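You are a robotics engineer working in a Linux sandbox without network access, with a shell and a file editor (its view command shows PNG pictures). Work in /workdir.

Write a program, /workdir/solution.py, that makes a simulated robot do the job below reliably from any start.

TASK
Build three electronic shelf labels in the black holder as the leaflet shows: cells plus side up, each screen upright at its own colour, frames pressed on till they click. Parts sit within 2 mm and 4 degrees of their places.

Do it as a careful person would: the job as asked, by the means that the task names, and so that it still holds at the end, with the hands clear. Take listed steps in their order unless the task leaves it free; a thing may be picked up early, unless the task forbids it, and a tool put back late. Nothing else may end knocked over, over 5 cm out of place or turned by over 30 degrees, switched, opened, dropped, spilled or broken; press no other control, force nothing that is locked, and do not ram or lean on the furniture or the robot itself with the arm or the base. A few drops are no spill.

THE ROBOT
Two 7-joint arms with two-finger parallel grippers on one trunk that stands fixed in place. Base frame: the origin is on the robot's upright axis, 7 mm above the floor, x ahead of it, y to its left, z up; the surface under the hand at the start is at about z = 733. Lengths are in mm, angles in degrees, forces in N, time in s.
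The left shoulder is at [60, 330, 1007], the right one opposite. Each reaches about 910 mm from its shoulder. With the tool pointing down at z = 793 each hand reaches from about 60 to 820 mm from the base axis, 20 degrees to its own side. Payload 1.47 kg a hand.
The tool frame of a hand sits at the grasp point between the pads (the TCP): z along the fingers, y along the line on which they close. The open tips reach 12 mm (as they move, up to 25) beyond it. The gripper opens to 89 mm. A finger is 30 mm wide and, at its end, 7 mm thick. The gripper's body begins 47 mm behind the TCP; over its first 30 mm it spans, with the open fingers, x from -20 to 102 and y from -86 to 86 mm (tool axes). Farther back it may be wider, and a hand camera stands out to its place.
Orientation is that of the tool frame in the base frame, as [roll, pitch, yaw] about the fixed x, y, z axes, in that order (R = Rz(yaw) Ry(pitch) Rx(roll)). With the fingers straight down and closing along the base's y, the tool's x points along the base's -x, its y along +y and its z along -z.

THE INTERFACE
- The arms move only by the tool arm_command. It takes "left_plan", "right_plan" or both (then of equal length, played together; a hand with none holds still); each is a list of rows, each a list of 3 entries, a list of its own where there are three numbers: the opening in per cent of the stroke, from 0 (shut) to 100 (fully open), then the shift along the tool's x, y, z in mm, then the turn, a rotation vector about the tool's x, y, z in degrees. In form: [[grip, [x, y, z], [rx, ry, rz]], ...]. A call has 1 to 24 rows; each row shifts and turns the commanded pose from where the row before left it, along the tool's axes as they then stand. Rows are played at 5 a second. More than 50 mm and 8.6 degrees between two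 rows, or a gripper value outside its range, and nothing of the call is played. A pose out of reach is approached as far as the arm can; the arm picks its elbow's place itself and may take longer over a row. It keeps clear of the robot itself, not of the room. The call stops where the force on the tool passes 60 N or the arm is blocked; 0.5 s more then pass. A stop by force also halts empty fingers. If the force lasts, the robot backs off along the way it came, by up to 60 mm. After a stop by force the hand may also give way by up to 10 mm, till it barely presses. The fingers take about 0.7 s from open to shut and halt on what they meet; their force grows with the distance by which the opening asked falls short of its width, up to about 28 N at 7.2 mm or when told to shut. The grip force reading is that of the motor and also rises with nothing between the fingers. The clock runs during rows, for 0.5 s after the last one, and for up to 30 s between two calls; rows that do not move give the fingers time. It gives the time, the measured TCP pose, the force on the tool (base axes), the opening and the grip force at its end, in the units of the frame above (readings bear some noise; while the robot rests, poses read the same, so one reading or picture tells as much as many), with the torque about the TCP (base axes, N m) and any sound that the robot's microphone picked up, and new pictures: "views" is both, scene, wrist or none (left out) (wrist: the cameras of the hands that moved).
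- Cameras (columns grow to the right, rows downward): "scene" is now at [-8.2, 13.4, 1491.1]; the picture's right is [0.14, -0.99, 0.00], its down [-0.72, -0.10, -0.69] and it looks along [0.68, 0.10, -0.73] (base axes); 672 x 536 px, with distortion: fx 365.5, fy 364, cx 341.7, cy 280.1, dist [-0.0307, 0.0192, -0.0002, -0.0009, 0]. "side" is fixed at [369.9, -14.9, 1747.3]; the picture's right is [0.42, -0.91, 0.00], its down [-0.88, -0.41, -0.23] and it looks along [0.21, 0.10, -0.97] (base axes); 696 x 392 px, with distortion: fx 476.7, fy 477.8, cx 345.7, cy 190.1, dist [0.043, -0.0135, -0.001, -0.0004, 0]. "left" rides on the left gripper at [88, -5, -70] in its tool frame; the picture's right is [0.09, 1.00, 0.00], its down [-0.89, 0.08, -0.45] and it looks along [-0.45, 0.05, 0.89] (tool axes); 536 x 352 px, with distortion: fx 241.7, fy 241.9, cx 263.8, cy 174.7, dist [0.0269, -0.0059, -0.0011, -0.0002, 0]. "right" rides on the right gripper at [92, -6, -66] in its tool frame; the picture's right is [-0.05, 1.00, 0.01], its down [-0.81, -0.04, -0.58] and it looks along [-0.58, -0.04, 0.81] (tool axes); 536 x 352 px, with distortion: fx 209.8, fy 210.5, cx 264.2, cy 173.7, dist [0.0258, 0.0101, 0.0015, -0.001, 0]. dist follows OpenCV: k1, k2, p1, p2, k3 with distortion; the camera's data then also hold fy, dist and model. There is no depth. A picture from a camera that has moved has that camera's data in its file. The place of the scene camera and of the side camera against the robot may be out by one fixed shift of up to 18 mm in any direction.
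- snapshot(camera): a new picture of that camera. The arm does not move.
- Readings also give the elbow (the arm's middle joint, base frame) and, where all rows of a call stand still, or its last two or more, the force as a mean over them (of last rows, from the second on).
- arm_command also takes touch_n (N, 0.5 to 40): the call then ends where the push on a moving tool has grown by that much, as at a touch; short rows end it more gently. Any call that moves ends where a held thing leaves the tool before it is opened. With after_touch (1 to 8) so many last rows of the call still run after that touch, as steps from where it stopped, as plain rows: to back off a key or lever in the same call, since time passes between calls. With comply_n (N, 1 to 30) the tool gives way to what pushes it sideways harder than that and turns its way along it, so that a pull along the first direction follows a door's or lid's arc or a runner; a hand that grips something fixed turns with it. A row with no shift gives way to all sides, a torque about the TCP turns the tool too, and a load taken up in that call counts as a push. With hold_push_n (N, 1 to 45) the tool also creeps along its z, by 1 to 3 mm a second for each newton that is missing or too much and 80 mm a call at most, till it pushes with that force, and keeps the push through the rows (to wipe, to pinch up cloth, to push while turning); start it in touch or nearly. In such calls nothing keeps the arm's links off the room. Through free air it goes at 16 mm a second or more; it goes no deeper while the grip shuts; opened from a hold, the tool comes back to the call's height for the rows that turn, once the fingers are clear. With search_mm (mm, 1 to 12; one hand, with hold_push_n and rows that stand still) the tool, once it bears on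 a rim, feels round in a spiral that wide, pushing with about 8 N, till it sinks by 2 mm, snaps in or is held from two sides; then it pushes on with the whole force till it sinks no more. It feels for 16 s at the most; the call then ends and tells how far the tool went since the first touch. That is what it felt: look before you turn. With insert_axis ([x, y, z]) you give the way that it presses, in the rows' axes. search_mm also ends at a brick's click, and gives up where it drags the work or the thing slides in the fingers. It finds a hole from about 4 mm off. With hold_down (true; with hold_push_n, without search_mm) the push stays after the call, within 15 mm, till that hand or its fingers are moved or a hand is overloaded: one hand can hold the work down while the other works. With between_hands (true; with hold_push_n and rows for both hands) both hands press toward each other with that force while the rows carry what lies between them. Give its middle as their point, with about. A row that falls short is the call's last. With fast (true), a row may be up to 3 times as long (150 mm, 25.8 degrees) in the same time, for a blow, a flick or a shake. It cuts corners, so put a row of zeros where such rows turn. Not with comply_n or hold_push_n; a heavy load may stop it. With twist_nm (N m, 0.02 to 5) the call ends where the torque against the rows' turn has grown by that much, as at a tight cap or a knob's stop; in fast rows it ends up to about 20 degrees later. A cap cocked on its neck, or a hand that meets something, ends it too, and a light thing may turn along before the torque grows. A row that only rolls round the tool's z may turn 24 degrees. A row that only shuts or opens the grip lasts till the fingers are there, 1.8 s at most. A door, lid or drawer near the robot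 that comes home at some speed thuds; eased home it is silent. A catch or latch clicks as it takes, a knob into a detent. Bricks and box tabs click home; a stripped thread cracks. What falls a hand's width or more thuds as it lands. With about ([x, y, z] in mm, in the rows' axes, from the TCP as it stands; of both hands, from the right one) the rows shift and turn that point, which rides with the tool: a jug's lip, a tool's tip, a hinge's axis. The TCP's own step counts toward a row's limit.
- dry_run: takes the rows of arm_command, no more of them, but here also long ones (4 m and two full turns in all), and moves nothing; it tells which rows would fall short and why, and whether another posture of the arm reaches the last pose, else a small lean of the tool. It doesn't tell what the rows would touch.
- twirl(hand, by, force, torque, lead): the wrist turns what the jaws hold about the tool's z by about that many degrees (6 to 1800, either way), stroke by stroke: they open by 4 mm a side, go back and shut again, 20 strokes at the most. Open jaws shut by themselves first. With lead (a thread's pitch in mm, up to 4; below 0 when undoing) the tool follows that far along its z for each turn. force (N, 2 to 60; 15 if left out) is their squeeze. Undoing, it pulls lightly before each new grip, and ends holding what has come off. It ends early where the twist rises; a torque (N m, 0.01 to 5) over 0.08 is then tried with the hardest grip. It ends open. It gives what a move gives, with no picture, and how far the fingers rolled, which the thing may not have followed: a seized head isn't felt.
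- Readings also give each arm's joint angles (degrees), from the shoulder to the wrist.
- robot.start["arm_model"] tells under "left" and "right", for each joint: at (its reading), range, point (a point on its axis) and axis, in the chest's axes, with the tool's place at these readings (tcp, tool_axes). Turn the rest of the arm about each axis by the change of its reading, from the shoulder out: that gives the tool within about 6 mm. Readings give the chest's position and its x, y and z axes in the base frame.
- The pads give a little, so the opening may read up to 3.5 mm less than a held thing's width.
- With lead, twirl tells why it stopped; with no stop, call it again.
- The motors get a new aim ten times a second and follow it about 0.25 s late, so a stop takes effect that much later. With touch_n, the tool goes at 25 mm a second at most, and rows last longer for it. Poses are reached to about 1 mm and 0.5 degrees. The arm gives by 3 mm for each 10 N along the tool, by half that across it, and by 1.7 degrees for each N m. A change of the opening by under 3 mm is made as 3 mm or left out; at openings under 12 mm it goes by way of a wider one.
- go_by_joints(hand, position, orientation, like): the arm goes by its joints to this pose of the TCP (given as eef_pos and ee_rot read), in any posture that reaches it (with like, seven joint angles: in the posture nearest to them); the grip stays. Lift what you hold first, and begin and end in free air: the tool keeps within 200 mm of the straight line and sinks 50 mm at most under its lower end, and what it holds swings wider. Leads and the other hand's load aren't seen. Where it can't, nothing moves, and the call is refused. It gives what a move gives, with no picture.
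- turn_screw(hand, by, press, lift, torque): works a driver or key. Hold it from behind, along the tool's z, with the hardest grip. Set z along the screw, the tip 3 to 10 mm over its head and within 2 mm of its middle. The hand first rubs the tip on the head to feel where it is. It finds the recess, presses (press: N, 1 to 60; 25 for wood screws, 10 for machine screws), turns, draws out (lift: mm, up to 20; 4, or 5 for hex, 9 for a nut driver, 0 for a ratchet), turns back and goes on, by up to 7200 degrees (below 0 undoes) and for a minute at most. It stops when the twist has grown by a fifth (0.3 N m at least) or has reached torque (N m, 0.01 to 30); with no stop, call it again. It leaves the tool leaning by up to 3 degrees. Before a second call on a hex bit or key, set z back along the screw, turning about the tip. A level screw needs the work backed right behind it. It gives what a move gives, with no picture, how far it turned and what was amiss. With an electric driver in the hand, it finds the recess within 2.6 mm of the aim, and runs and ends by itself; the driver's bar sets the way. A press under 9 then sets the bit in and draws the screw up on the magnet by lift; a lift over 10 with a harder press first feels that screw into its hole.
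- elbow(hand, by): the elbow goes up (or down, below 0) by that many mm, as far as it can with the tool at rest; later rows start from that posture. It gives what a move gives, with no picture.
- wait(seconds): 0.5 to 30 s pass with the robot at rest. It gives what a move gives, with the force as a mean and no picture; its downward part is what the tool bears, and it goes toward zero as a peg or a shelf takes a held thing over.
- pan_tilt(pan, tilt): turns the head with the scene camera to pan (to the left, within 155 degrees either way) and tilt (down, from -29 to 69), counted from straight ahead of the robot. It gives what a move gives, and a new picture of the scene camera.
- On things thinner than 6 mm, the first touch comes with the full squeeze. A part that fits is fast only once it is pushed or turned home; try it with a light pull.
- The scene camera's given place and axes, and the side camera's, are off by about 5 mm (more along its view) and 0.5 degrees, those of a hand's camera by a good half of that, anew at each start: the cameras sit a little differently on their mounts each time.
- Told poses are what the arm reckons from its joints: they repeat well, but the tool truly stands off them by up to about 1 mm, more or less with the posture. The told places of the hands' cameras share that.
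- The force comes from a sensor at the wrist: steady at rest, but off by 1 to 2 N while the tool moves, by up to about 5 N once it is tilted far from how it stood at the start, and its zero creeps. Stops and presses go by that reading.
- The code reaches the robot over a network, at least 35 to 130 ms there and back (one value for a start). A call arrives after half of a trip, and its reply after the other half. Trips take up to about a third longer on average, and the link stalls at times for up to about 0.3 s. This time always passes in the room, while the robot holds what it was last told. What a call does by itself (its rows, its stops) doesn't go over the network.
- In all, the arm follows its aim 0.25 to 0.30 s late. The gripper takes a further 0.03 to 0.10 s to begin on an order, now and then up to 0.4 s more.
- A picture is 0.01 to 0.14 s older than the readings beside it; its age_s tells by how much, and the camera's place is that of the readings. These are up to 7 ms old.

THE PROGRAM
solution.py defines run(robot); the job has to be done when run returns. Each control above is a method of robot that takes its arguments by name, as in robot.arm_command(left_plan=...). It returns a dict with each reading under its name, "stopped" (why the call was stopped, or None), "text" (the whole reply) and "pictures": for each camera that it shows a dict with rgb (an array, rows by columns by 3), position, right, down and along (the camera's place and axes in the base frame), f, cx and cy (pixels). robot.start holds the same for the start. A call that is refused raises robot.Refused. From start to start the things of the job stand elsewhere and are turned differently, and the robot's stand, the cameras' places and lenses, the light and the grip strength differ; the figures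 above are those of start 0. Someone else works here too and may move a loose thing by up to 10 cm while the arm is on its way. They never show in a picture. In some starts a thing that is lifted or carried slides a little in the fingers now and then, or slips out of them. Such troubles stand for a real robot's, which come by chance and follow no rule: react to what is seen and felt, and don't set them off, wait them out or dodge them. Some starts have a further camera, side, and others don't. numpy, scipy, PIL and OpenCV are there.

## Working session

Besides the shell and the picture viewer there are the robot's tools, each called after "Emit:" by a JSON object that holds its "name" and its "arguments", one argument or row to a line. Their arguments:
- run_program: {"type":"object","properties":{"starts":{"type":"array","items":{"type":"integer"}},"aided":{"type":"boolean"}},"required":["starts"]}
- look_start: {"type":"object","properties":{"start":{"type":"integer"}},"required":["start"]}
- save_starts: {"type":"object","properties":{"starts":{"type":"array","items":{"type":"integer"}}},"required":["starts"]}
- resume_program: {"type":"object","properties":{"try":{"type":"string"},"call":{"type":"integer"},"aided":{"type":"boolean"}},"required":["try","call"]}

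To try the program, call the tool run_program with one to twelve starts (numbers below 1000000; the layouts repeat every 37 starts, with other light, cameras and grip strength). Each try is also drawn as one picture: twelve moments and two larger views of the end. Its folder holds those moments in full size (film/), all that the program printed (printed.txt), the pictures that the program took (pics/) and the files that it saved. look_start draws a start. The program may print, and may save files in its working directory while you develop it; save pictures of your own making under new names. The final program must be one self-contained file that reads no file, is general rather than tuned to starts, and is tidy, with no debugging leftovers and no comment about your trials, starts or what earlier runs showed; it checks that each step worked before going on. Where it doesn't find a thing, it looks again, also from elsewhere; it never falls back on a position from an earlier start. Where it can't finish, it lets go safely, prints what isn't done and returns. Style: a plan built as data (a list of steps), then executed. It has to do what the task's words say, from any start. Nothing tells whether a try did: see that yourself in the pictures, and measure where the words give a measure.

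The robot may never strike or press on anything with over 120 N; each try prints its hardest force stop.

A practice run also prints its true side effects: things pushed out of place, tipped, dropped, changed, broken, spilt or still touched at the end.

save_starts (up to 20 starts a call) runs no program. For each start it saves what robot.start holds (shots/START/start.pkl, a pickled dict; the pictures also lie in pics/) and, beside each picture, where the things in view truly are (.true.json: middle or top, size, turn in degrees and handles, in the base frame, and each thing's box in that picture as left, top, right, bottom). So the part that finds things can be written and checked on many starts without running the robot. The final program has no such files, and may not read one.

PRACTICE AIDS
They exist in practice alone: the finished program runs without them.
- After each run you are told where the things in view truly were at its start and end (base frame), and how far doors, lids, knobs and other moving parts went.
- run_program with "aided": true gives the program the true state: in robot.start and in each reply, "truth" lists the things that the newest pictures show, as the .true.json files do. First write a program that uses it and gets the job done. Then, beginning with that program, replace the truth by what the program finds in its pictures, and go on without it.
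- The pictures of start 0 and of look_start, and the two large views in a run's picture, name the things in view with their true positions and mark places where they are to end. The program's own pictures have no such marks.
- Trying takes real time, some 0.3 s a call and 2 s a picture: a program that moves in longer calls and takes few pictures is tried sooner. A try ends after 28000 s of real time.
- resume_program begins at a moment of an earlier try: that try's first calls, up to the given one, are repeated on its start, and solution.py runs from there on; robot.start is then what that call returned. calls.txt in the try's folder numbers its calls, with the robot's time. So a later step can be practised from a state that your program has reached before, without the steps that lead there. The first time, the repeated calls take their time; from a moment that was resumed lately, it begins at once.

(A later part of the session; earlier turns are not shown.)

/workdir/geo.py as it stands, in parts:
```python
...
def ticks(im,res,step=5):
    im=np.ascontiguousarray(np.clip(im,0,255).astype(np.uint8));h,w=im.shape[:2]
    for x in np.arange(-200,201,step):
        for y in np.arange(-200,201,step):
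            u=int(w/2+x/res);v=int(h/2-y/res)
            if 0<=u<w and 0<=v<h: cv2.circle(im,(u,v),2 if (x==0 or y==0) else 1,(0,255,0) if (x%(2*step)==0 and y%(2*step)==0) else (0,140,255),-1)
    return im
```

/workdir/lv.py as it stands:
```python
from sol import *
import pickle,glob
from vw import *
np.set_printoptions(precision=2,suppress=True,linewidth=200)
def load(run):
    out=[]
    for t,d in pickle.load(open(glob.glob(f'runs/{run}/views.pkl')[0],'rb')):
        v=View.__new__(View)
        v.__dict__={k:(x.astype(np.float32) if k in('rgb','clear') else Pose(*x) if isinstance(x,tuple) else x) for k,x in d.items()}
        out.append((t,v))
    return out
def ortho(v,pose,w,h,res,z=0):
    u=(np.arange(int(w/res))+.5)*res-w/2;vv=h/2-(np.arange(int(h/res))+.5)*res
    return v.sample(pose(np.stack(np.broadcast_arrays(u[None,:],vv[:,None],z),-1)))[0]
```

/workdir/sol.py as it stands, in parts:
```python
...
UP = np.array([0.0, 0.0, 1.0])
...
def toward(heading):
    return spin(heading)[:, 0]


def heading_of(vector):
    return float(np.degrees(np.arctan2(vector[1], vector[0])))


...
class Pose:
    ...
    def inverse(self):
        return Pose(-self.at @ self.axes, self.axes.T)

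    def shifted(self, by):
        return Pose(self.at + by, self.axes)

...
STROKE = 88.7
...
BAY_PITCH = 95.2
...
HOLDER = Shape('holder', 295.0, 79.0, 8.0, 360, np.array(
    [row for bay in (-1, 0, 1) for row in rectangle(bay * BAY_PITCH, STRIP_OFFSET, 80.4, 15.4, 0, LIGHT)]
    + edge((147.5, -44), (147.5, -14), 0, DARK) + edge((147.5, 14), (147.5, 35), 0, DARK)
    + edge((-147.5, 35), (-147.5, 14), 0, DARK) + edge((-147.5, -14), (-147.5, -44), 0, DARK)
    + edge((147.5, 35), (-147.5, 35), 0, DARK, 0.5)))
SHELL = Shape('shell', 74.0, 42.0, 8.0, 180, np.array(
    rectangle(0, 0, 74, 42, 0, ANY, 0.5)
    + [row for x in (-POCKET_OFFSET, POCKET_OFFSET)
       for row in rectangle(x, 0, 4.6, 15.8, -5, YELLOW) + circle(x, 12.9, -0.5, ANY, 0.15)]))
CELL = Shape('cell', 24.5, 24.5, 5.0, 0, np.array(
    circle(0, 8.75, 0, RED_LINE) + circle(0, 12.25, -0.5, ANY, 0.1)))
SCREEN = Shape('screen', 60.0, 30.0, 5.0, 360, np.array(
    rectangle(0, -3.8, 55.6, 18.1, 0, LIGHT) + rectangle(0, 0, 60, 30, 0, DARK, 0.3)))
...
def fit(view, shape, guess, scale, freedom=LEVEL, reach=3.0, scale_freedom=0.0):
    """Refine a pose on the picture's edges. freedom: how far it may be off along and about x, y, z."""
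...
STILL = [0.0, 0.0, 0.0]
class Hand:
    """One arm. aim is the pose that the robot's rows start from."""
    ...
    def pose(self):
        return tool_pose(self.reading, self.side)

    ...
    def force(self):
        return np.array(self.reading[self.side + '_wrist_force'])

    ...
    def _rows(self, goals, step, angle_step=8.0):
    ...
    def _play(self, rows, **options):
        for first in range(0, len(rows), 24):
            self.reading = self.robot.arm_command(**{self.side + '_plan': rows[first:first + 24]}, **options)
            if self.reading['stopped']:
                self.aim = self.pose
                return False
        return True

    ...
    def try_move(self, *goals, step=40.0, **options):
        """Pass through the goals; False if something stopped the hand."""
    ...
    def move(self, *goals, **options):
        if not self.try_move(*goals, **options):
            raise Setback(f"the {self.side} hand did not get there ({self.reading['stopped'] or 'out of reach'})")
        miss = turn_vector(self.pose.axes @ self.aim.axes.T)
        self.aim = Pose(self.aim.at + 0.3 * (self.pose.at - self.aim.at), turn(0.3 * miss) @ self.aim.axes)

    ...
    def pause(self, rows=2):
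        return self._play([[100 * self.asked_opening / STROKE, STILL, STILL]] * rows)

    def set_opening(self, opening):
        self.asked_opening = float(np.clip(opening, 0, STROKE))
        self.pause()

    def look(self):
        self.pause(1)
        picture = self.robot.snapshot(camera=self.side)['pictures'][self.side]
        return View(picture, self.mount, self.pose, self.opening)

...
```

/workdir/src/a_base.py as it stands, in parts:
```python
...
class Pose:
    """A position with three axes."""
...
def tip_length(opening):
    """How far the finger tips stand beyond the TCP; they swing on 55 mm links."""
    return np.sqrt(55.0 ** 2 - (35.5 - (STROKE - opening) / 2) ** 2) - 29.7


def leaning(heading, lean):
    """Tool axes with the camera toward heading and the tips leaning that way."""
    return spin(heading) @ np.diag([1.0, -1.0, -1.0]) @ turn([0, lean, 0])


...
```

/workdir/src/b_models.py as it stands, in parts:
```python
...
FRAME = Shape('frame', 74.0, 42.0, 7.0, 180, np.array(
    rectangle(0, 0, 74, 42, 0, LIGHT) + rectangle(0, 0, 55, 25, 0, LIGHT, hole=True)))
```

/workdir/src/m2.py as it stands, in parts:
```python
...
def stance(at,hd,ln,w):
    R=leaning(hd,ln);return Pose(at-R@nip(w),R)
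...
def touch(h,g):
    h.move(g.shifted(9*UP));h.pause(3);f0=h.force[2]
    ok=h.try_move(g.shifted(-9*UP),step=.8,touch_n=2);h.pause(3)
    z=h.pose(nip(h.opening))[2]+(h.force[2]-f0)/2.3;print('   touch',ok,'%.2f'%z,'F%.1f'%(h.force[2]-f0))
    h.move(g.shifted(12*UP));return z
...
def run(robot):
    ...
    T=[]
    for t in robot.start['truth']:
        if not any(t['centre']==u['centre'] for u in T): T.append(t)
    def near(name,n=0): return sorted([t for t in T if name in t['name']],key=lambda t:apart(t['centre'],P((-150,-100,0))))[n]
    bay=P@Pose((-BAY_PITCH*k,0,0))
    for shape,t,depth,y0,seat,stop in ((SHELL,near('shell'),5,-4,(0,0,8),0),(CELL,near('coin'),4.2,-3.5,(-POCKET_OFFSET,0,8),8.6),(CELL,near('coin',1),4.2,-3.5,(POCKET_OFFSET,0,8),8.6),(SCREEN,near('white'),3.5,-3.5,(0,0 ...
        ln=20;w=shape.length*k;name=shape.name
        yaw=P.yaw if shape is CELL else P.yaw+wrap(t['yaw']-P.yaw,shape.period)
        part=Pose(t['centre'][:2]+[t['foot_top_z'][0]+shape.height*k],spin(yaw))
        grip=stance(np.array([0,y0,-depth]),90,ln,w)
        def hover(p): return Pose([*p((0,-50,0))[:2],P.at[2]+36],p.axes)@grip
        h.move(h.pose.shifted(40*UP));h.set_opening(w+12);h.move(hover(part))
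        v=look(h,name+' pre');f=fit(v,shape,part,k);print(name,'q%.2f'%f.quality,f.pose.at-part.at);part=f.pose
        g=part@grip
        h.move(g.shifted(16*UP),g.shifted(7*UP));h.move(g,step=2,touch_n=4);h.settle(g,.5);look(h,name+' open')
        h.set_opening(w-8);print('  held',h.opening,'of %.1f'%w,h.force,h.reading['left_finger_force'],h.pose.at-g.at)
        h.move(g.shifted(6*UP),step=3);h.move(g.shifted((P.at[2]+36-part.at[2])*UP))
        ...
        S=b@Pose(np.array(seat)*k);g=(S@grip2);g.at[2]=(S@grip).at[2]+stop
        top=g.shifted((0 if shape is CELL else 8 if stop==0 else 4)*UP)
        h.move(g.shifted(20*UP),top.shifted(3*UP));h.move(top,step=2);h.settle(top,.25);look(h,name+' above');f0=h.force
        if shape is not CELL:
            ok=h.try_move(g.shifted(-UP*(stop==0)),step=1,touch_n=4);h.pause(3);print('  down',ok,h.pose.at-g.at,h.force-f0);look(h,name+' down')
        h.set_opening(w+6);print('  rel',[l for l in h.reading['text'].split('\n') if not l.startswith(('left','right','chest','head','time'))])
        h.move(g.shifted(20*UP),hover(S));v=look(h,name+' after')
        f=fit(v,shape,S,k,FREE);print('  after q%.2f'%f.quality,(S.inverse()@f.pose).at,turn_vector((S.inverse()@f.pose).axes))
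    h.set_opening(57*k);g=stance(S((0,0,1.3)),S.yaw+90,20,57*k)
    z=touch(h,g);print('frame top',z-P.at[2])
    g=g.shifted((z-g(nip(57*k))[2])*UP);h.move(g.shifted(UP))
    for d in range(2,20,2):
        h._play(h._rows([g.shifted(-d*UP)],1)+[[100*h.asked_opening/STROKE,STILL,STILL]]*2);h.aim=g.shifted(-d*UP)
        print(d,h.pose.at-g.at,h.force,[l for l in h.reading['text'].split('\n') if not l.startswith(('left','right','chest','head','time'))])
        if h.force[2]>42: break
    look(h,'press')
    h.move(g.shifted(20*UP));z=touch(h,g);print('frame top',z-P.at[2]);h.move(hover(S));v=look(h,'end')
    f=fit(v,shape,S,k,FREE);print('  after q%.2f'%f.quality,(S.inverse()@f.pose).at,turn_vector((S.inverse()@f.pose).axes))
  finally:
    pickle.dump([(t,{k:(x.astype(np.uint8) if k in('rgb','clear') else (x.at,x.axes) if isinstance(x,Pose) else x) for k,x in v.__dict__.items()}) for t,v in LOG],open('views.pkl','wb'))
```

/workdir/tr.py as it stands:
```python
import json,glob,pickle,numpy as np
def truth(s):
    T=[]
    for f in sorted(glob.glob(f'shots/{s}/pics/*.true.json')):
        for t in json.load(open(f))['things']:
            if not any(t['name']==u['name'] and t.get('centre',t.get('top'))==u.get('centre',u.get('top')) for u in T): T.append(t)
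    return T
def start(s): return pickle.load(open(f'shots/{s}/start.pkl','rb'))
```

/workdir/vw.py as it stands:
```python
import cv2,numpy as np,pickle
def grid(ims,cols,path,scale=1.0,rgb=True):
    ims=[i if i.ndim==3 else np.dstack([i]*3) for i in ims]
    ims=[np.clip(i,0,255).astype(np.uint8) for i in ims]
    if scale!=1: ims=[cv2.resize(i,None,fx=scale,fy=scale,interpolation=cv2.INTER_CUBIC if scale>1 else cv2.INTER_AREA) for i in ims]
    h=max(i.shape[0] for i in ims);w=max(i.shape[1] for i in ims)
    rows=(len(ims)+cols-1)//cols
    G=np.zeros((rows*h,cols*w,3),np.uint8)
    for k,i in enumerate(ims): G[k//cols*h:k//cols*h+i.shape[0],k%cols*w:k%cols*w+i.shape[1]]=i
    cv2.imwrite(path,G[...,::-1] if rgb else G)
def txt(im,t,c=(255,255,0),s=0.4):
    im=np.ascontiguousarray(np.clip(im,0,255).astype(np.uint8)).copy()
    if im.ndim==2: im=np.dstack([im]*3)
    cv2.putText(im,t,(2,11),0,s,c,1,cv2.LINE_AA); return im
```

View /workdir/v/a.png

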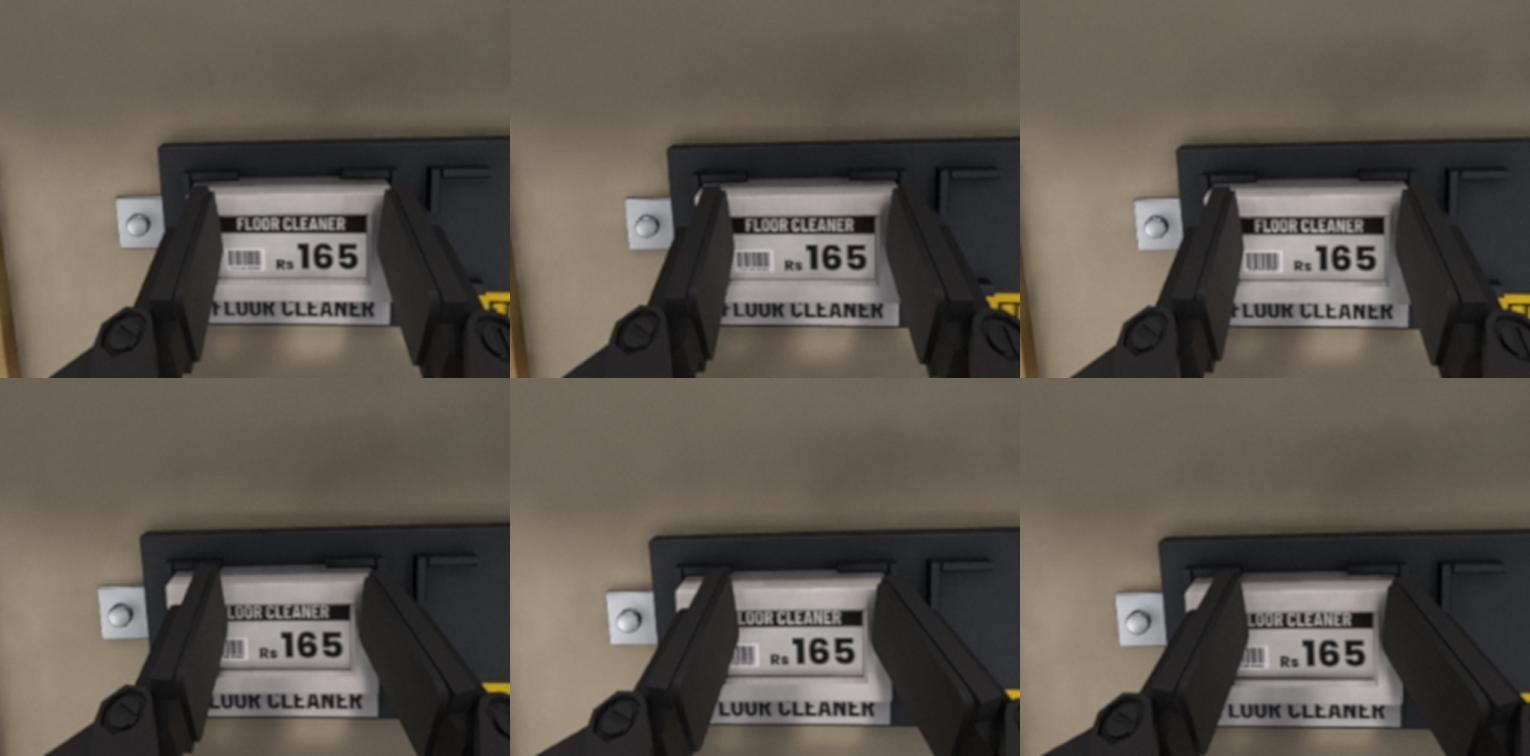

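```bash
cd /workdir && python3 - <<'E'
from tr import *
D={}
for s in range(37):
    T=truth(s);k=[t for t in T if 'shell' in t['name']][0]['size'][0]/74
    z0=[t for t in T if 'shell' in t['name']][0]['foot_top_z'][0]
    for n in ('shell','frame','coin','price'):
        t=[t for t in T if n in t['name']][0];D.setdefault(n,[]).append([*(np.array(t['size'])/k),(t['foot_top_z'][1]-t['foot_top_z'][0])/k,(t['foot_top_z'][0]-z0),(t['foot_top_z'][1]-z0),k])
for n in D: a=np.array(D[n]);print(n,a.mean(0).round(2),np.polyfit(a[:,6]-1,a[:,5],1).round(1),a[:,4].min(),a[:,4].max())
p='src/m2.py';s=open(p).read()
i=s.index("    h.set_opening(57*k)");j=s.index("  finally:")
s=s[:i]+'''        def feel(tag,x,y,z,w):
            h.set_opening(w*k);zz=touch(h,stance(b(np.array((x,y,z))*k),S.yaw+90,20,w*k));return zz
        if shape is SHELL:
            h.set_opening(80*k);z0=feel('plate',0,-4,2,80);print('HEIGHT plate %.2f'%(z0-b.at[2]))
            for tag,a in (('deck',(0,0,9,68)),('rim',(0,0,12,56))): print('HEIGHT',tag,'%.2f'%((feel(tag,*a)-z0)/k))
        if shape is CELL: print('HEIGHT cell %.2f'%((feel('',seat[0],-2,9,0)-z0)/k))
        if shape is SCREEN: print('HEIGHT screen %.2f'%((feel('',0,0,14,30)-z0)/k))
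        fh=fit(v,HOLDER,P,k,(2,2,2,0,0,.5));f=fit(v,shape,S,k);print('SEEN',name,(fh.pose.inverse()@f.pose).at/k+(BAY_PITCH,0,0))
    z=feel('',0,0,18,55);print('HEIGHT frame %.2f'%((z-z0)/k))
    g=stance(np.r_[S.at[:2],z],S.yaw+90,20,55*k);h.move(g.shifted(UP));h.pause(3);f0=h.force
    inward=-toward(heading_of(g.at-h.shoulder));a=g.shifted(UP)
    for d in range(14):
        a=a.shifted(2.5*(.3*inward-UP)+.4*(h.force-f0)*(1,1,0)-.5*(h.pose.at-g.at)*(1,1,0))
        h._play(h._rows([a],1.5)+[[100*h.asked_opening/STROKE,STILL,STILL]]*2);h.aim=a
        print('PRESS',a.at-g.at,h.pose.at-g.at,h.force-f0,h.opening,h.reading.get('heard',''))
        if h.force[2]>26 or h.reading['stopped']: break
    look(h,'press')
    h.try_move(g.shifted(20*UP));print('HEIGHT frame %.2f'%((feel('',0,0,17,55)-z0)/k));h.move(hover(S));v=look(h,'end')
    fh=fit(v,HOLDER,P,k,(2,2,2,0,0,.5));f=fit(v,shape,S,k);print('SEEN',name,(fh.pose.inverse()@f.pose).at/k+(BAY_PITCH,0,0))
'''+s[j:]
s=s.replace(";print('   touch',ok,'%.2f'%z,'F%.1f'%(h.force[2]-f0))","").replace("  finally:\n","  finally:\n    print('.'*1500)\n")
open(p,'w').write(s)
E
cat sol.py src/m2.py > solution.py
```

```text
shell [74.   41.96 11.92 11.98  0.   12.05  1.01] [11.4 12. ] 0.0 0.0
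frame [ 7.400e+01  4.196e+01  8.190e+00  8.300e+00 -5.000e-02  8.300e+00
  1.010e+00] [9.4 8.2] -1.0 0.0
coin [24.36 24.36  4.98  4.95 14.84 19.81  1.01] [ 3.3 19.8] 14.0 16.0
price [59.93 29.98  4.98  4.92 15.19 20.14  1.01] [ 5.4 20.1] 14.0 16.0
```

Emit:
{"name": "run_program", "arguments": {
  "starts": [5,42,0],
  "aided": true
}}

```text
start 5: the program ran to its end; ended at 337 s after 248 calls; force stops 0; side effects: none; picture: runs/014_start5/film.png
truly, at the start (base frame, mm): label back shell middle [460.0, 198.0, 740.0], turned -91.0 degrees; coin cell middle [603.0, 245.0, 751.0], turned -100.0 degrees; coin cell middle [545.0, -228.0, 751.0], turned -74.0 degrees; white price screen middle [590.0, 115.0, 753.0], turned -75.0 degrees; label back shell middle [482.0, -300.0, 740.0], turned -177.0 degrees; coin cell middle [650.0, 247.0, 751.0], turned 85.0 degrees; coin cell middle [599.0, -214.0, 751.0], turned -52.0 degrees; yellow price screen middle [620.0, -77.0, 753.0], turned -74.0 degrees; label back shell middle [495.0, -120.0, 740.0], turned 66.0 degrees; coin cell middle [706.0, 245.0, 751.0], turned -90.0 degrees; coin cell middle [648.0, -205.0, 751.0], turned -66.0 degrees; red price screen middle [598.0, 22.0, 753.0], turned -64.0 degrees; label front frame middle [513.0, -27.0, 738.0], turned 125.0 degrees; label front frame middle [474.0, -221.0, 738.0], turned -85.0 degrees; label front frame middle [494.0, 93.0, 738.0], turned 68.0 degrees; cell board middle [597.0, -218.0, 742.0], turned -79.0 degrees
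truly, at the end (base frame, mm): label back shell middle [706.0, 93.0, 748.0], turned -89.0 degrees; coin cell middle [706.0, 108.0, 749.0], turned -97.0 degrees; coin cell middle [545.0, -228.0, 751.0], turned -74.0 degrees; white price screen middle [705.0, 94.0, 754.0], turned -89.0 degrees; label back shell middle [482.0, -300.0, 740.0], turned -177.0 degrees; coin cell middle [706.0, 79.0, 749.0], turned 81.0 degrees; coin cell middle [599.0, -214.0, 751.0], turned -52.0 degrees; yellow price screen middle [620.0, -77.0, 753.0], turned -74.0 degrees; label back shell middle [495.0, -120.0, 740.0], turned 66.0 degrees; coin cell middle [706.0, 245.0, 751.0], turned -90.0 degrees; coin cell middle [648.0, -205.0, 751.0], turned -66.0 degrees; red price screen middle [598.0, 22.0, 753.0], turned -64.0 degrees; label front frame middle [513.0, -27.0, 738.0], turned 125.0 degrees; label front frame middle [474.0, -221.0, 738.0], turned -85.0 degrees; label front frame middle [471.0, 175.0, 739.0], turned 66.0 degrees; screen board middle [604.0, 20.0, 742.0], turned -79.0 degrees
08  0.71] -0.02708267597346037
  shell q0.53 [0.23 0.84 8.34] -0.010569565962313732
  down False [0.42 0.8  1.3 ] [-0.1  0.6  0.4]
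  rel []
  after q0.60 [ 0.6   0.62 -7.2 ] [-0.47  0.02 -0.02]
SEEN frame [0.42 0.83 7.63]
HEIGHT frame 13.01
PRESS [-0.98  0.04 -1.5 ] [-0.65 -0.18 -0.3 ] [ 0.8 -0.6  2.1] 55.6 
PRESS [-1.04  0.15 -4.  ] [-0.35 -0.28 -0.8 ] [-0.3 -0.5  4.8] 56.3 
PRESS [-1.69  0.34 -6.5 ] [-0.15 -0.08 -1.1 ] [-0.5 -0.4  6.8] 56.3 
PRESS [-2.52  0.48 -9.  ] [-0.15  0.02 -1.2 ] [ 0.1 -0.3  9.3] 56.3 
PRESS [ -3.11   0.6  -11.5 ] [-0.45 -1.88 -1.9 ] [ 1.4 -2.  10.3] 56.3 
PRESS [ -3.03   1.   -14.  ] [-0.45 -0.78 -2.8 ] [-0.2 -0.9 12.8] 58.1 
PRESS [ -3.59   1.28 -16.5 ] [-0.35 -0.68 -2.9 ] [-2.4  0.8 16.1] 58.1 
PRESS [ -5.08   2.2  -19.  ] [-0.45 -0.48 -3.  ] [ 1.  -0.6 17. ] 58.4 
PRESS [ -5.16   2.45 -21.5 ] [-0.45 -1.78 -2.  ] [-0.9 -1.2 20.8] 55.3 
PRESS [ -6.     3.12 -24.  ] [-0.55 -4.18 -4.  ] [ 0.  -2.1  2.4] 56.7 
HEIGHT frame 12.85
SEEN frame [-0.53 -0.1   7.64]
............................................................................................................................................................................................................................................................................................................................................................................................................................................................................................................................................................................................................................................................................................................................................................................................................................................................................................................................................................................................................................................................................................................................................................................................................................................................................................................................................................................................................................................................................................................................................................

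start 42: the program ran to its end; ended at 313 s after 240 calls; force stops 0; side effects: el frame is still touched; picture: runs/014_start42/film.png
truly, at the start (base frame, mm): label back shell middle [460.0, 198.0, 740.0], turned -91.0 degrees; coin cell middle [603.0, 245.0, 751.0], turned -100.0 degrees; coin cell middle [545.0, -228.0, 751.0], turned -74.0 degrees; white price screen middle [590.0, 115.0, 753.0], turned -75.0 degrees; label back shell middle [482.0, -300.0, 740.0], turned -177.0 degrees; coin cell middle [650.0, 247.0, 751.0], turned 85.0 degrees; coin cell middle [599.0, -214.0, 751.0], turned -52.0 degrees; yellow price screen middle [620.0, -77.0, 753.0], turned -74.0 degrees; label back shell middle [495.0, -120.0, 740.0], turned 66.0 degrees; coin cell middle [706.0, 245.0, 751.0], turned -90.0 degrees; coin cell middle [648.0, -205.0, 751.0], turned -66.0 degrees; red price screen middle [598.0, 22.0, 753.0], turned -64.0 degrees; label front frame middle [513.0, -27.0, 738.0], turned 125.0 degrees; label front frame middle [474.0, -221.0, 738.0], turned -85.0 degrees; label front frame middle [494.0, 93.0, 738.0], turned 68.0 degrees; cell board middle [597.0, -218.0, 742.0], turned -79.0 degrees
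truly, at the end (base frame, mm): label back shell middle [654.0, 91.0, 763.0], turned -89.0 degrees; coin cell middle [654.0, 105.0, 764.0], turned -99.0 degrees; coin cell middle [545.0, -228.0, 751.0], turned -74.0 degrees; white price screen middle [654.0, 91.0, 769.0], turned -88.0 degrees; label back shell middle [482.0, -300.0, 740.0], turned -177.0 degrees; coin cell middle [654.0, 77.0, 764.0], turned 83.0 degrees; coin cell middle [599.0, -214.0, 751.0], turned -52.0 degrees; yellow price screen middle [620.0, -77.0, 753.0], turned -74.0 degrees; label back shell middle [495.0, -120.0, 740.0], turned 66.0 degrees; coin cell middle [706.0, 245.0, 751.0], turned -90.0 degrees; coin cell middle [648.0, -205.0, 751.0], turned -66.0 degrees; red price screen middle [599.0, 22.0, 753.0], turned -64.0 degrees; label front frame middle [513.0, -27.0, 738.0], turned 125.0 degrees; label front frame middle [474.0, -221.0, 738.0], turned -85.0 degrees; label front frame middle [654.0, 91.0, 771.0], turned 91.0 degrees; screen board middle [604.0, 20.0, 742.0], turned -79.0 degrees
23766
  down True [ 0.44 -0.46  1.61] [-0.9  0.3  3.2]
  rel []
  after q0.94 [0.5  0.93 2.32] [ 0.12 -0.03  0.22]
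SEEN frame [ 0.27  1.03 16.8 ]
HEIGHT frame 17.91
PRESS [-0.64  0.29 -1.5 ] [-0.83 -0.16 -0.28] [-0.5  0.5  2.8] 55.2 
PRESS [-1.13  0.82 -4.  ] [-0.83  0.04 -0.38] [-0.2  0.3  4.7] 55.2 
PRESS [-1.5   1.18 -6.5 ] [-0.73  0.14 -0.58] [-1.4  0.5  7.2] 55.6 
PRESS [-2.39  1.57 -9.  ] [-0.83  0.04 -0.78] [-1.6  0.9 10.4] 55.9 
PRESS [ -3.32   2.16 -11.5 ] [-1.03  0.14 -0.78] [-0.7  0.6 12.1] 56.4 
PRESS [ -3.79   2.59 -14.  ] [-0.93  1.24 -1.18] [-3.1  1.9 15.8] 52.8 snap
PRESS [ -5.27   2.99 -16.5 ] [-1.03  1.14 -1.18] [-2.2  1.6 18. ] 52.8 
PRESS [ -6.34   3.31 -19.  ] [-1.33  2.74 -2.48] [ 0.4  1.7 18.6] 53.5 
PRESS [ -6.22   2.88 -21.5 ] [-1.13  2.94 -2.88] [-2.8  3.7 22. ] 54.0 
PRESS [ -7.48   3.15 -24.  ] [-1.23  3.14 -2.98] [-0.7  3.4 23.8] 54.4 
PRESS [ -7.84   3.19 -26.5 ] [-0.53  0.64 -6.38] [-1.4 -0.1  4.6] 53.2 
HEIGHT frame 16.83
SEEN frame [-0.8   0.36 17.71]
............................................................................................................................................................................................................................................................................................................................................................................................................................................................................................................................................................................................................................................................................................................................................................................................................................................................................................................................................................................................................................................................................................................................................................................................................................................................................................................................................................................................................................................................................................................................................................

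start 0: the program ran to its end; ended at 311 s after 235 calls; force stops 0; side effects: none; picture: runs/014_start0/film.png
truly, at the start (base frame, mm): label back shell middle [436.0, 273.0, 739.0], turned -94.0 degrees; coin cell middle [639.0, 241.0, 751.0], turned -93.0 degrees; coin cell middle [632.0, -212.0, 751.0], turned 102.0 degrees; white price screen middle [598.0, 144.0, 750.0], turned -89.0 degrees; label back shell middle [476.0, 142.0, 739.0], turned -94.0 degrees; coin cell middle [697.0, 224.0, 751.0], turned -95.0 degrees; coin cell middle [692.0, -214.0, 751.0], turned 70.0 degrees; yellow price screen middle [592.0, 39.0, 750.0], turned 109.0 degrees; label back shell middle [435.0, 13.0, 739.0], turned -95.0 degrees; coin cell middle [756.0, 208.0, 751.0], turned -113.0 degrees; coin cell middle [752.0, -220.0, 751.0], turned 95.0 degrees; red price screen middle [573.0, -68.0, 750.0], turned 64.0 degrees; label front frame middle [469.0, -77.0, 737.0], turned -25.0 degrees; label front frame middle [457.0, -189.0, 737.0], turned -119.0 degrees; label front frame middle [541.0, -272.0, 737.0], turned -4.0 degrees; sign post middle [671.0, -326.0, 810.0], turned -92.0 degrees
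truly, at the end (base frame, mm): label back shell middle [436.0, 273.0, 739.0], turned -94.0 degrees; coin cell middle [686.0, 124.0, 747.0], turned -96.0 degrees; coin cell middle [632.0, -212.0, 751.0], turned 102.0 degrees; white price screen middle [686.0, 110.0, 752.0], turned -89.0 degrees; label back shell middle [686.0, 111.0, 746.0], turned -89.0 degrees; coin cell middle [687.0, 97.0, 747.0], turned -97.0 degrees; coin cell middle [692.0, -214.0, 751.0], turned 70.0 degrees; yellow price screen middle [592.0, 39.0, 750.0], turned 109.0 degrees; label back shell middle [435.0, 13.0, 739.0], turned -95.0 degrees; coin cell middle [756.0, 208.0, 751.0], turned -113.0 degrees; coin cell middle [752.0, -220.0, 751.0], turned 95.0 degrees; red price screen middle [573.0, -68.0, 750.0], turned 64.0 degrees; label front frame middle [496.0, -90.0, 737.0], turned -24.0 degrees; label front frame middle [457.0, -189.0, 737.0], turned -119.0 degrees; label front frame middle [541.0, -272.0, 737.0], turned -4.0 degrees; screen board middle [589.0, 40.0, 740.0], turned -97.0 degrees
39
  down True [ 0.01 -0.4   0.  ] [-0.1  0.2  0.7]
  rel []
  after q0.83 [0.27 0.57 2.18] [-2.82  1.25 -0.12]
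HEIGHT screen 14.79
SEEN screen [ 0.37  0.6  14.69]
frame q0.91 [ 0.06  0.02 -0.28]
  held 62.3 of 70.0 [0.  1.  3.1] 0.4 [ 0.49 -0.38  1.36]
  inhand q0.28 [-0.45  2.7   2.63] yaw-0.2 free q0.27 [0.38 2.94 3.1 ] [ 0.32 -0.24 -0.08]
  holder q0.95 [ 0.38 -0.65  0.12] -0.0006274208341778831
  shell q0.57 [0.1  0.34 7.81] 0.06620241686248107
  down True [ 0.17  0.07 -0.65] [0.  0.1 0.2]
  rel []
  after q0.65 [ 0.17  0.39 -6.64] [-0.24  0.06  0.02]
SEEN frame [0.24 0.29 7.91]
HEIGHT frame 14.29
PRESS [-0.56  0.43 -1.5 ] [-0.    0.64 -0.73] [0.1 0.  1.9] 52.7 
PRESS [-1.22  0.36 -4.  ] [-0.    0.74 -1.13] [0.5 0.8 4.3] 53.3 
PRESS [-1.73  0.55 -6.5 ] [ 0.2   0.94 -2.33] [1.5 1.6 6.1] 53.9 
PRESS [-1.94  0.97 -9.  ] [ 0.6   1.94 -2.43] [-1.4  2.9  9.4] 53.9 
PRESS [ -3.51   1.41 -11.5 ] [ 0.3   2.84 -2.13] [-0.5  0.7  2.5] 52.4 
HEIGHT frame 13.98
SEEN frame [-3.18  0.52 10.04]
............................................................................................................................................................................................................................................................................................................................................................................................................................................................................................................................................................................................................................................................................................................................................................................................................................................................................................................................................................................................................................................................................................................................................................................................................................................................................................................................................................................................................................................................................................................................................................
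```

```bash
cd /workdir && for d in runs/014_*; do echo $d; grep -h -E "HEIGHT|SEEN" $d/printed.txt | tr '\n' ';'; echo; grep PRESS $d/printed.txt; done
```

```text
runs/014_start0
HEIGHT plate -0.30;HEIGHT deck 9.23;HEIGHT rim 11.65;SEEN shell [-0.12  0.13  8.31];HEIGHT cell 8.72;SEEN cell [-14.38   0.12   8.16];HEIGHT cell 8.33;SEEN cell [14.72  0.3   8.85];HEIGHT screen 14.79;SEEN screen [ 0.37  0.6  14.69];SEEN frame [0.24 0.29 7.91];HEIGHT frame 14.29;HEIGHT frame 13.98;SEEN frame [-3.18  0.52 10.04];
PRESS [-0.56  0.43 -1.5 ] [-0.    0.64 -0.73] [0.1 0.  1.9] 52.7 
PRESS [-1.22  0.36 -4.  ] [-0.    0.74 -1.13] [0.5 0.8 4.3] 53.3 
PRESS [-1.73  0.55 -6.5 ] [ 0.2   0.94 -2.33] [1.5 1.6 6.1] 53.9 
PRESS [-1.94  0.97 -9.  ] [ 0.6   1.94 -2.43] [-1.4  2.9  9.4] 53.9 
PRESS [ -3.51   1.41 -11.5 ] [ 0.3   2.84 -2.13] [-0.5  0.7  2.5] 52.4 
runs/014_start42
HEIGHT plate -0.02;HEIGHT deck 8.42;HEIGHT rim 11.36;SEEN shell [0.36 0.23 7.52];HEIGHT cell 9.13;SEEN cell [-13.43   0.03   8.93];HEIGHT cell 9.73;SEEN cell [14.13 -0.12  8.97];HEIGHT screen 14.51;SEEN screen [-0.09  0.46 14.56];SEEN frame [ 0.27  1.03 16.8 ];HEIGHT frame 17.91;HEIGHT frame 16.83;SEEN frame [-0.8   0.36 17.71];
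PRESS [-0.64  0.29 -1.5 ] [-0.83 -0.16 -0.28] [-0.5  0.5  2.8] 55.2 
PRESS [-1.13  0.82 -4.  ] [-0.83  0.04 -0.38] [-0.2  0.3  4.7] 55.2 
PRESS [-1.5   1.18 -6.5 ] [-0.73  0.14 -0.58] [-1.4  0.5  7.2] 55.6 
PRESS [-2.39  1.57 -9.  ] [-0.83  0.04 -0.78] [-1.6  0.9 10.4] 55.9 
PRESS [ -3.32   2.16 -11.5 ] [-1.03  0.14 -0.78] [-0.7  0.6 12.1] 56.4 
PRESS [ -3.79   2.59 -14.  ] [-0.93  1.24 -1.18] [-3.1  1.9 15.8] 52.8 snap
PRESS [ -5.27   2.99 -16.5 ] [-1.03  1.14 -1.18] [-2.2  1.6 18. ] 52.8 
PRESS [ -6.34   3.31 -19.  ] [-1.33  2.74 -2.48] [ 0.4  1.7 18.6] 53.5 
PRESS [ -6.22   2.88 -21.5 ] [-1.13  2.94 -2.88] [-2.8  3.7 22. ] 54.0 
PRESS [ -7.48   3.15 -24.  ] [-1.23  3.14 -2.98] [-0.7  3.4 23.8] 54.4 
PRESS [ -7.84   3.19 -26.5 ] [-0.53  0.64 -6.38] [-1.4 -0.1  4.6] 53.2 
runs/014_start5
HEIGHT plate 0.13;HEIGHT deck 7.97;HEIGHT rim 11.15;SEEN shell [-0.21  0.31  8.3 ];HEIGHT cell 8.05;SEEN cell [-13.88   0.35   8.09];HEIGHT cell 9.77;SEEN cell [14.56  0.91  9.5 ];HEIGHT screen 14.21;SEEN screen [ 0.06  0.8  15.12];SEEN frame [0.42 0.83 7.63];HEIGHT frame 13.01;HEIGHT frame 12.85;SEEN frame [-0.53 -0.1   7.64];
PRESS [-0.98  0.04 -1.5 ] [-0.65 -0.18 -0.3 ] [ 0.8 -0.6  2.1] 55.6 
PRESS [-1.04  0.15 -4.  ] [-0.35 -0.28 -0.8 ] [-0.3 -0.5  4.8] 56.3 
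PRESS [-1.69  0.34 -6.5 ] [-0.15 -0.08 -1.1 ] [-0.5 -0.4  6.8] 56.3 
PRESS [-2.52  0.48 -9.  ] [-0.15  0.02 -1.2 ] [ 0.1 -0.3  9.3] 56.3 
PRESS [ -3.11   0.6  -11.5 ] [-0.45 -1.88 -1.9 ] [ 1.4 -2.  10.3] 56.3 
PRESS [ -3.03   1.   -14.  ] [-0.45 -0.78 -2.8 ] [-0.2 -0.9 12.8] 58.1 
PRESS [ -3.59   1.28 -16.5 ] [-0.35 -0.68 -2.9 ] [-2.4  0.8 16.1] 58.1 
PRESS [ -5.08   2.2  -19.  ] [-0.45 -0.48 -3.  ] [ 1.  -0.6 17. ] 58.4 
PRESS [ -5.16   2.45 -21.5 ] [-0.45 -1.78 -2.  ] [-0.9 -1.2 20.8] 55.3 
PRESS [ -6.     3.12 -24.  ] [-0.55 -4.18 -4.  ] [ 0.  -2.1  2.4] 56.7 
```

```bash
cd /workdir && grep snapshot runs/014_start42/calls.txt | sed -n '32,35p'; cat > src/m3.py <<'E'

np.set_printoptions(precision=2,suppress=True,linewidth=200)
def run(robot):
    h=Hand(robot,'left');h.asked_opening=66.3;print(h.opening,h.pose.at)
    g=h.pose;f0=np.zeros(3)
    inward=-toward(heading_of(g.at-h.shoulder));a=g
    for d in range(22):
        a=a.shifted(2.5*(.3*inward-UP)+.4*(h.force-f0)*(1,1,0)-.3*(h.pose.at-g.at)*(1,1,0))
        h._play(h._rows([a],1.5)+[[100*h.asked_opening/STROKE,STILL,STILL]]*2);h.aim=a
        print('PRESS',a.at-g.at,h.pose.at-g.at,h.force-f0,h.opening,h.reading['left_finger_force'],h.reading.get('heard',''))
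        if h.force[2]>40 or h.reading['stopped'] or g.at[2]-h.pose.at[2]>8: break
    h.set_opening(84);h.try_move(g.shifted(25*UP))
E
cat sol.py src/m3.py > solution.py
```

```text
201 263.1 s snapshot
205 267.8 s snapshot
209 271.4 s snapshot
230 301.0 s snapshot
```

Emit:
{"name": "resume_program", "arguments": {
  "try": "014_start42",
  "call": 205
}}

```text
start 42: the program ran to its end; ended at 284 s after 11 calls; force stops 0; side effects: none; picture: runs/015_start42/film.png
truly, at the start (base frame, mm): label back shell middle [460.0, 198.0, 740.0], turned -91.0 degrees; coin cell middle [603.0, 245.0, 751.0], turned -100.0 degrees; coin cell middle [545.0, -228.0, 751.0], turned -74.0 degrees; white price screen middle [590.0, 115.0, 753.0], turned -75.0 degrees; label back shell middle [482.0, -300.0, 740.0], turned -177.0 degrees; coin cell middle [650.0, 247.0, 751.0], turned 85.0 degrees; coin cell middle [599.0, -214.0, 751.0], turned -52.0 degrees; yellow price screen middle [620.0, -77.0, 753.0], turned -74.0 degrees; label back shell middle [495.0, -120.0, 740.0], turned 66.0 degrees; coin cell middle [706.0, 245.0, 751.0], turned -90.0 degrees; coin cell middle [648.0, -205.0, 751.0], turned -66.0 degrees; red price screen middle [598.0, 22.0, 753.0], turned -64.0 degrees; label front frame middle [513.0, -27.0, 738.0], turned 125.0 degrees; label front frame middle [474.0, -221.0, 738.0], turned -85.0 degrees; label front frame middle [494.0, 93.0, 738.0], turned 68.0 degrees; cell board middle [597.0, -218.0, 742.0], turned -79.0 degrees
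truly, at the end (base frame, mm): label back shell middle [706.0, 93.0, 748.0], turned -88.0 degrees; coin cell middle [705.0, 107.0, 749.0], turned -98.0 degrees; coin cell middle [545.0, -228.0, 751.0], turned -74.0 degrees; white price screen middle [706.0, 93.0, 755.0], turned -88.0 degrees; label back shell middle [482.0, -300.0, 740.0], turned -177.0 degrees; coin cell middle [706.0, 79.0, 749.0], turned 83.0 degrees; coin cell middle [599.0, -214.0, 751.0], turned -52.0 degrees; yellow price screen middle [620.0, -77.0, 753.0], turned -74.0 degrees; label back shell middle [495.0, -120.0, 740.0], turned 66.0 degrees; coin cell middle [706.0, 245.0, 751.0], turned -90.0 degrees; coin cell middle [648.0, -205.0, 751.0], turned -66.0 degrees; red price screen middle [599.0, 22.0, 753.0], turned -64.0 degrees; label front frame middle [513.0, -27.0, 738.0], turned 125.0 degrees; label front frame middle [474.0, -221.0, 738.0], turned -85.0 degrees; label front frame middle [706.0, 93.0, 756.0], turned 92.0 degrees; screen board middle [604.0, 20.0, 742.0], turned -79.0 degrees
74.0 [710.6  92.8 777.5]
PRESS [-1.1   0.42 -2.5 ] [ 0.1  0.  -0.1] [-0.7  0.2  5.7] 74.0 16.8 
PRESS [-2.12  0.75 -5.  ] [ 0.  -0.1 -0.1] [-0.5  0.3  7.9] 74.0 17.1 
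PRESS [-3.02  1.16 -7.5 ] [-0.2 -0.2 -0.2] [ 0.5 -0.4  9.7] 74.0 16.9 
PRESS [ -3.47   1.32 -10.  ] [-0.5 -0.1 -0.9] [ 0.6 -0.2 12. ] 74.0 17.1 
PRESS [ -3.78   1.52 -12.5 ] [-0.6 -0.1 -1.9] [-0.3  0.5 14.1] 74.0 17.0 
PRESS [ -4.43   2.01 -15.  ] [-0.5 -0.1 -3.6] [-0.4  0.  14.6] 74.0 16.7 snap
PRESS [ -5.14   2.3  -17.5 ] [-0.6  0.1 -6.4] [ 0.9 -0.3 14.7] 74.0 17.7 
PRESS [ -5.31   2.41 -20.  ] [-0.6  0.  -6.5] [-0.2 -0.1 17.5] 74.0 18.0 
PRESS [ -5.91   2.62 -22.5 ] [ -1.3   0.2 -10.8] [ 1.5 -0.4 14.1] 74.0 17.9
```

```bash
cd /workdir && python3 - <<'E'
from lv import *
from geo import ticks
ims=[]
for run,k in (('014_start42',1.003),('010*',1.073),('014_start0',.946)):
    L=dict(load(run))
    for tag,shape,d in (('shell open',SHELL,5),('frame open',FRAME,3.5)):
        if tag not in L or (shape is FRAME and '42' not in run): continue
        v=L[tag];R=leaning(90,20);grip=Pose(np.array([0,-4,-d])-R@(-15,0,tip_length(74*k)),R);e=v.tool@grip.inverse()
        f=max((fit(v,shape,e.shifted((a,b,0)),k,reach=4) for a in(-3,0,3) for b in(-3,0,3)),key=lambda f:f.quality)
        o=ortho(v,Pose(f.pose.at,f.pose.axes*k),90,60,.11);ims.append(ticks((o-np.percentile(o,8))*250/(np.percentile(o,99)-np.percentile(o,8)),.11));print(f.quality,f.pose.inverse()(v.camera.at))
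grid(ims,2,'v/a.png')
E
```

```text
0.8911869579124442 [  1.06  69.05 112.67]
0.7908280454960409 [  0.41  69.68 113.9 ]
0.8479037394863668 [ -5.52  65.61 106.31]
0.8336084985454818 [ -1.87  66.84 113.4 ]
```

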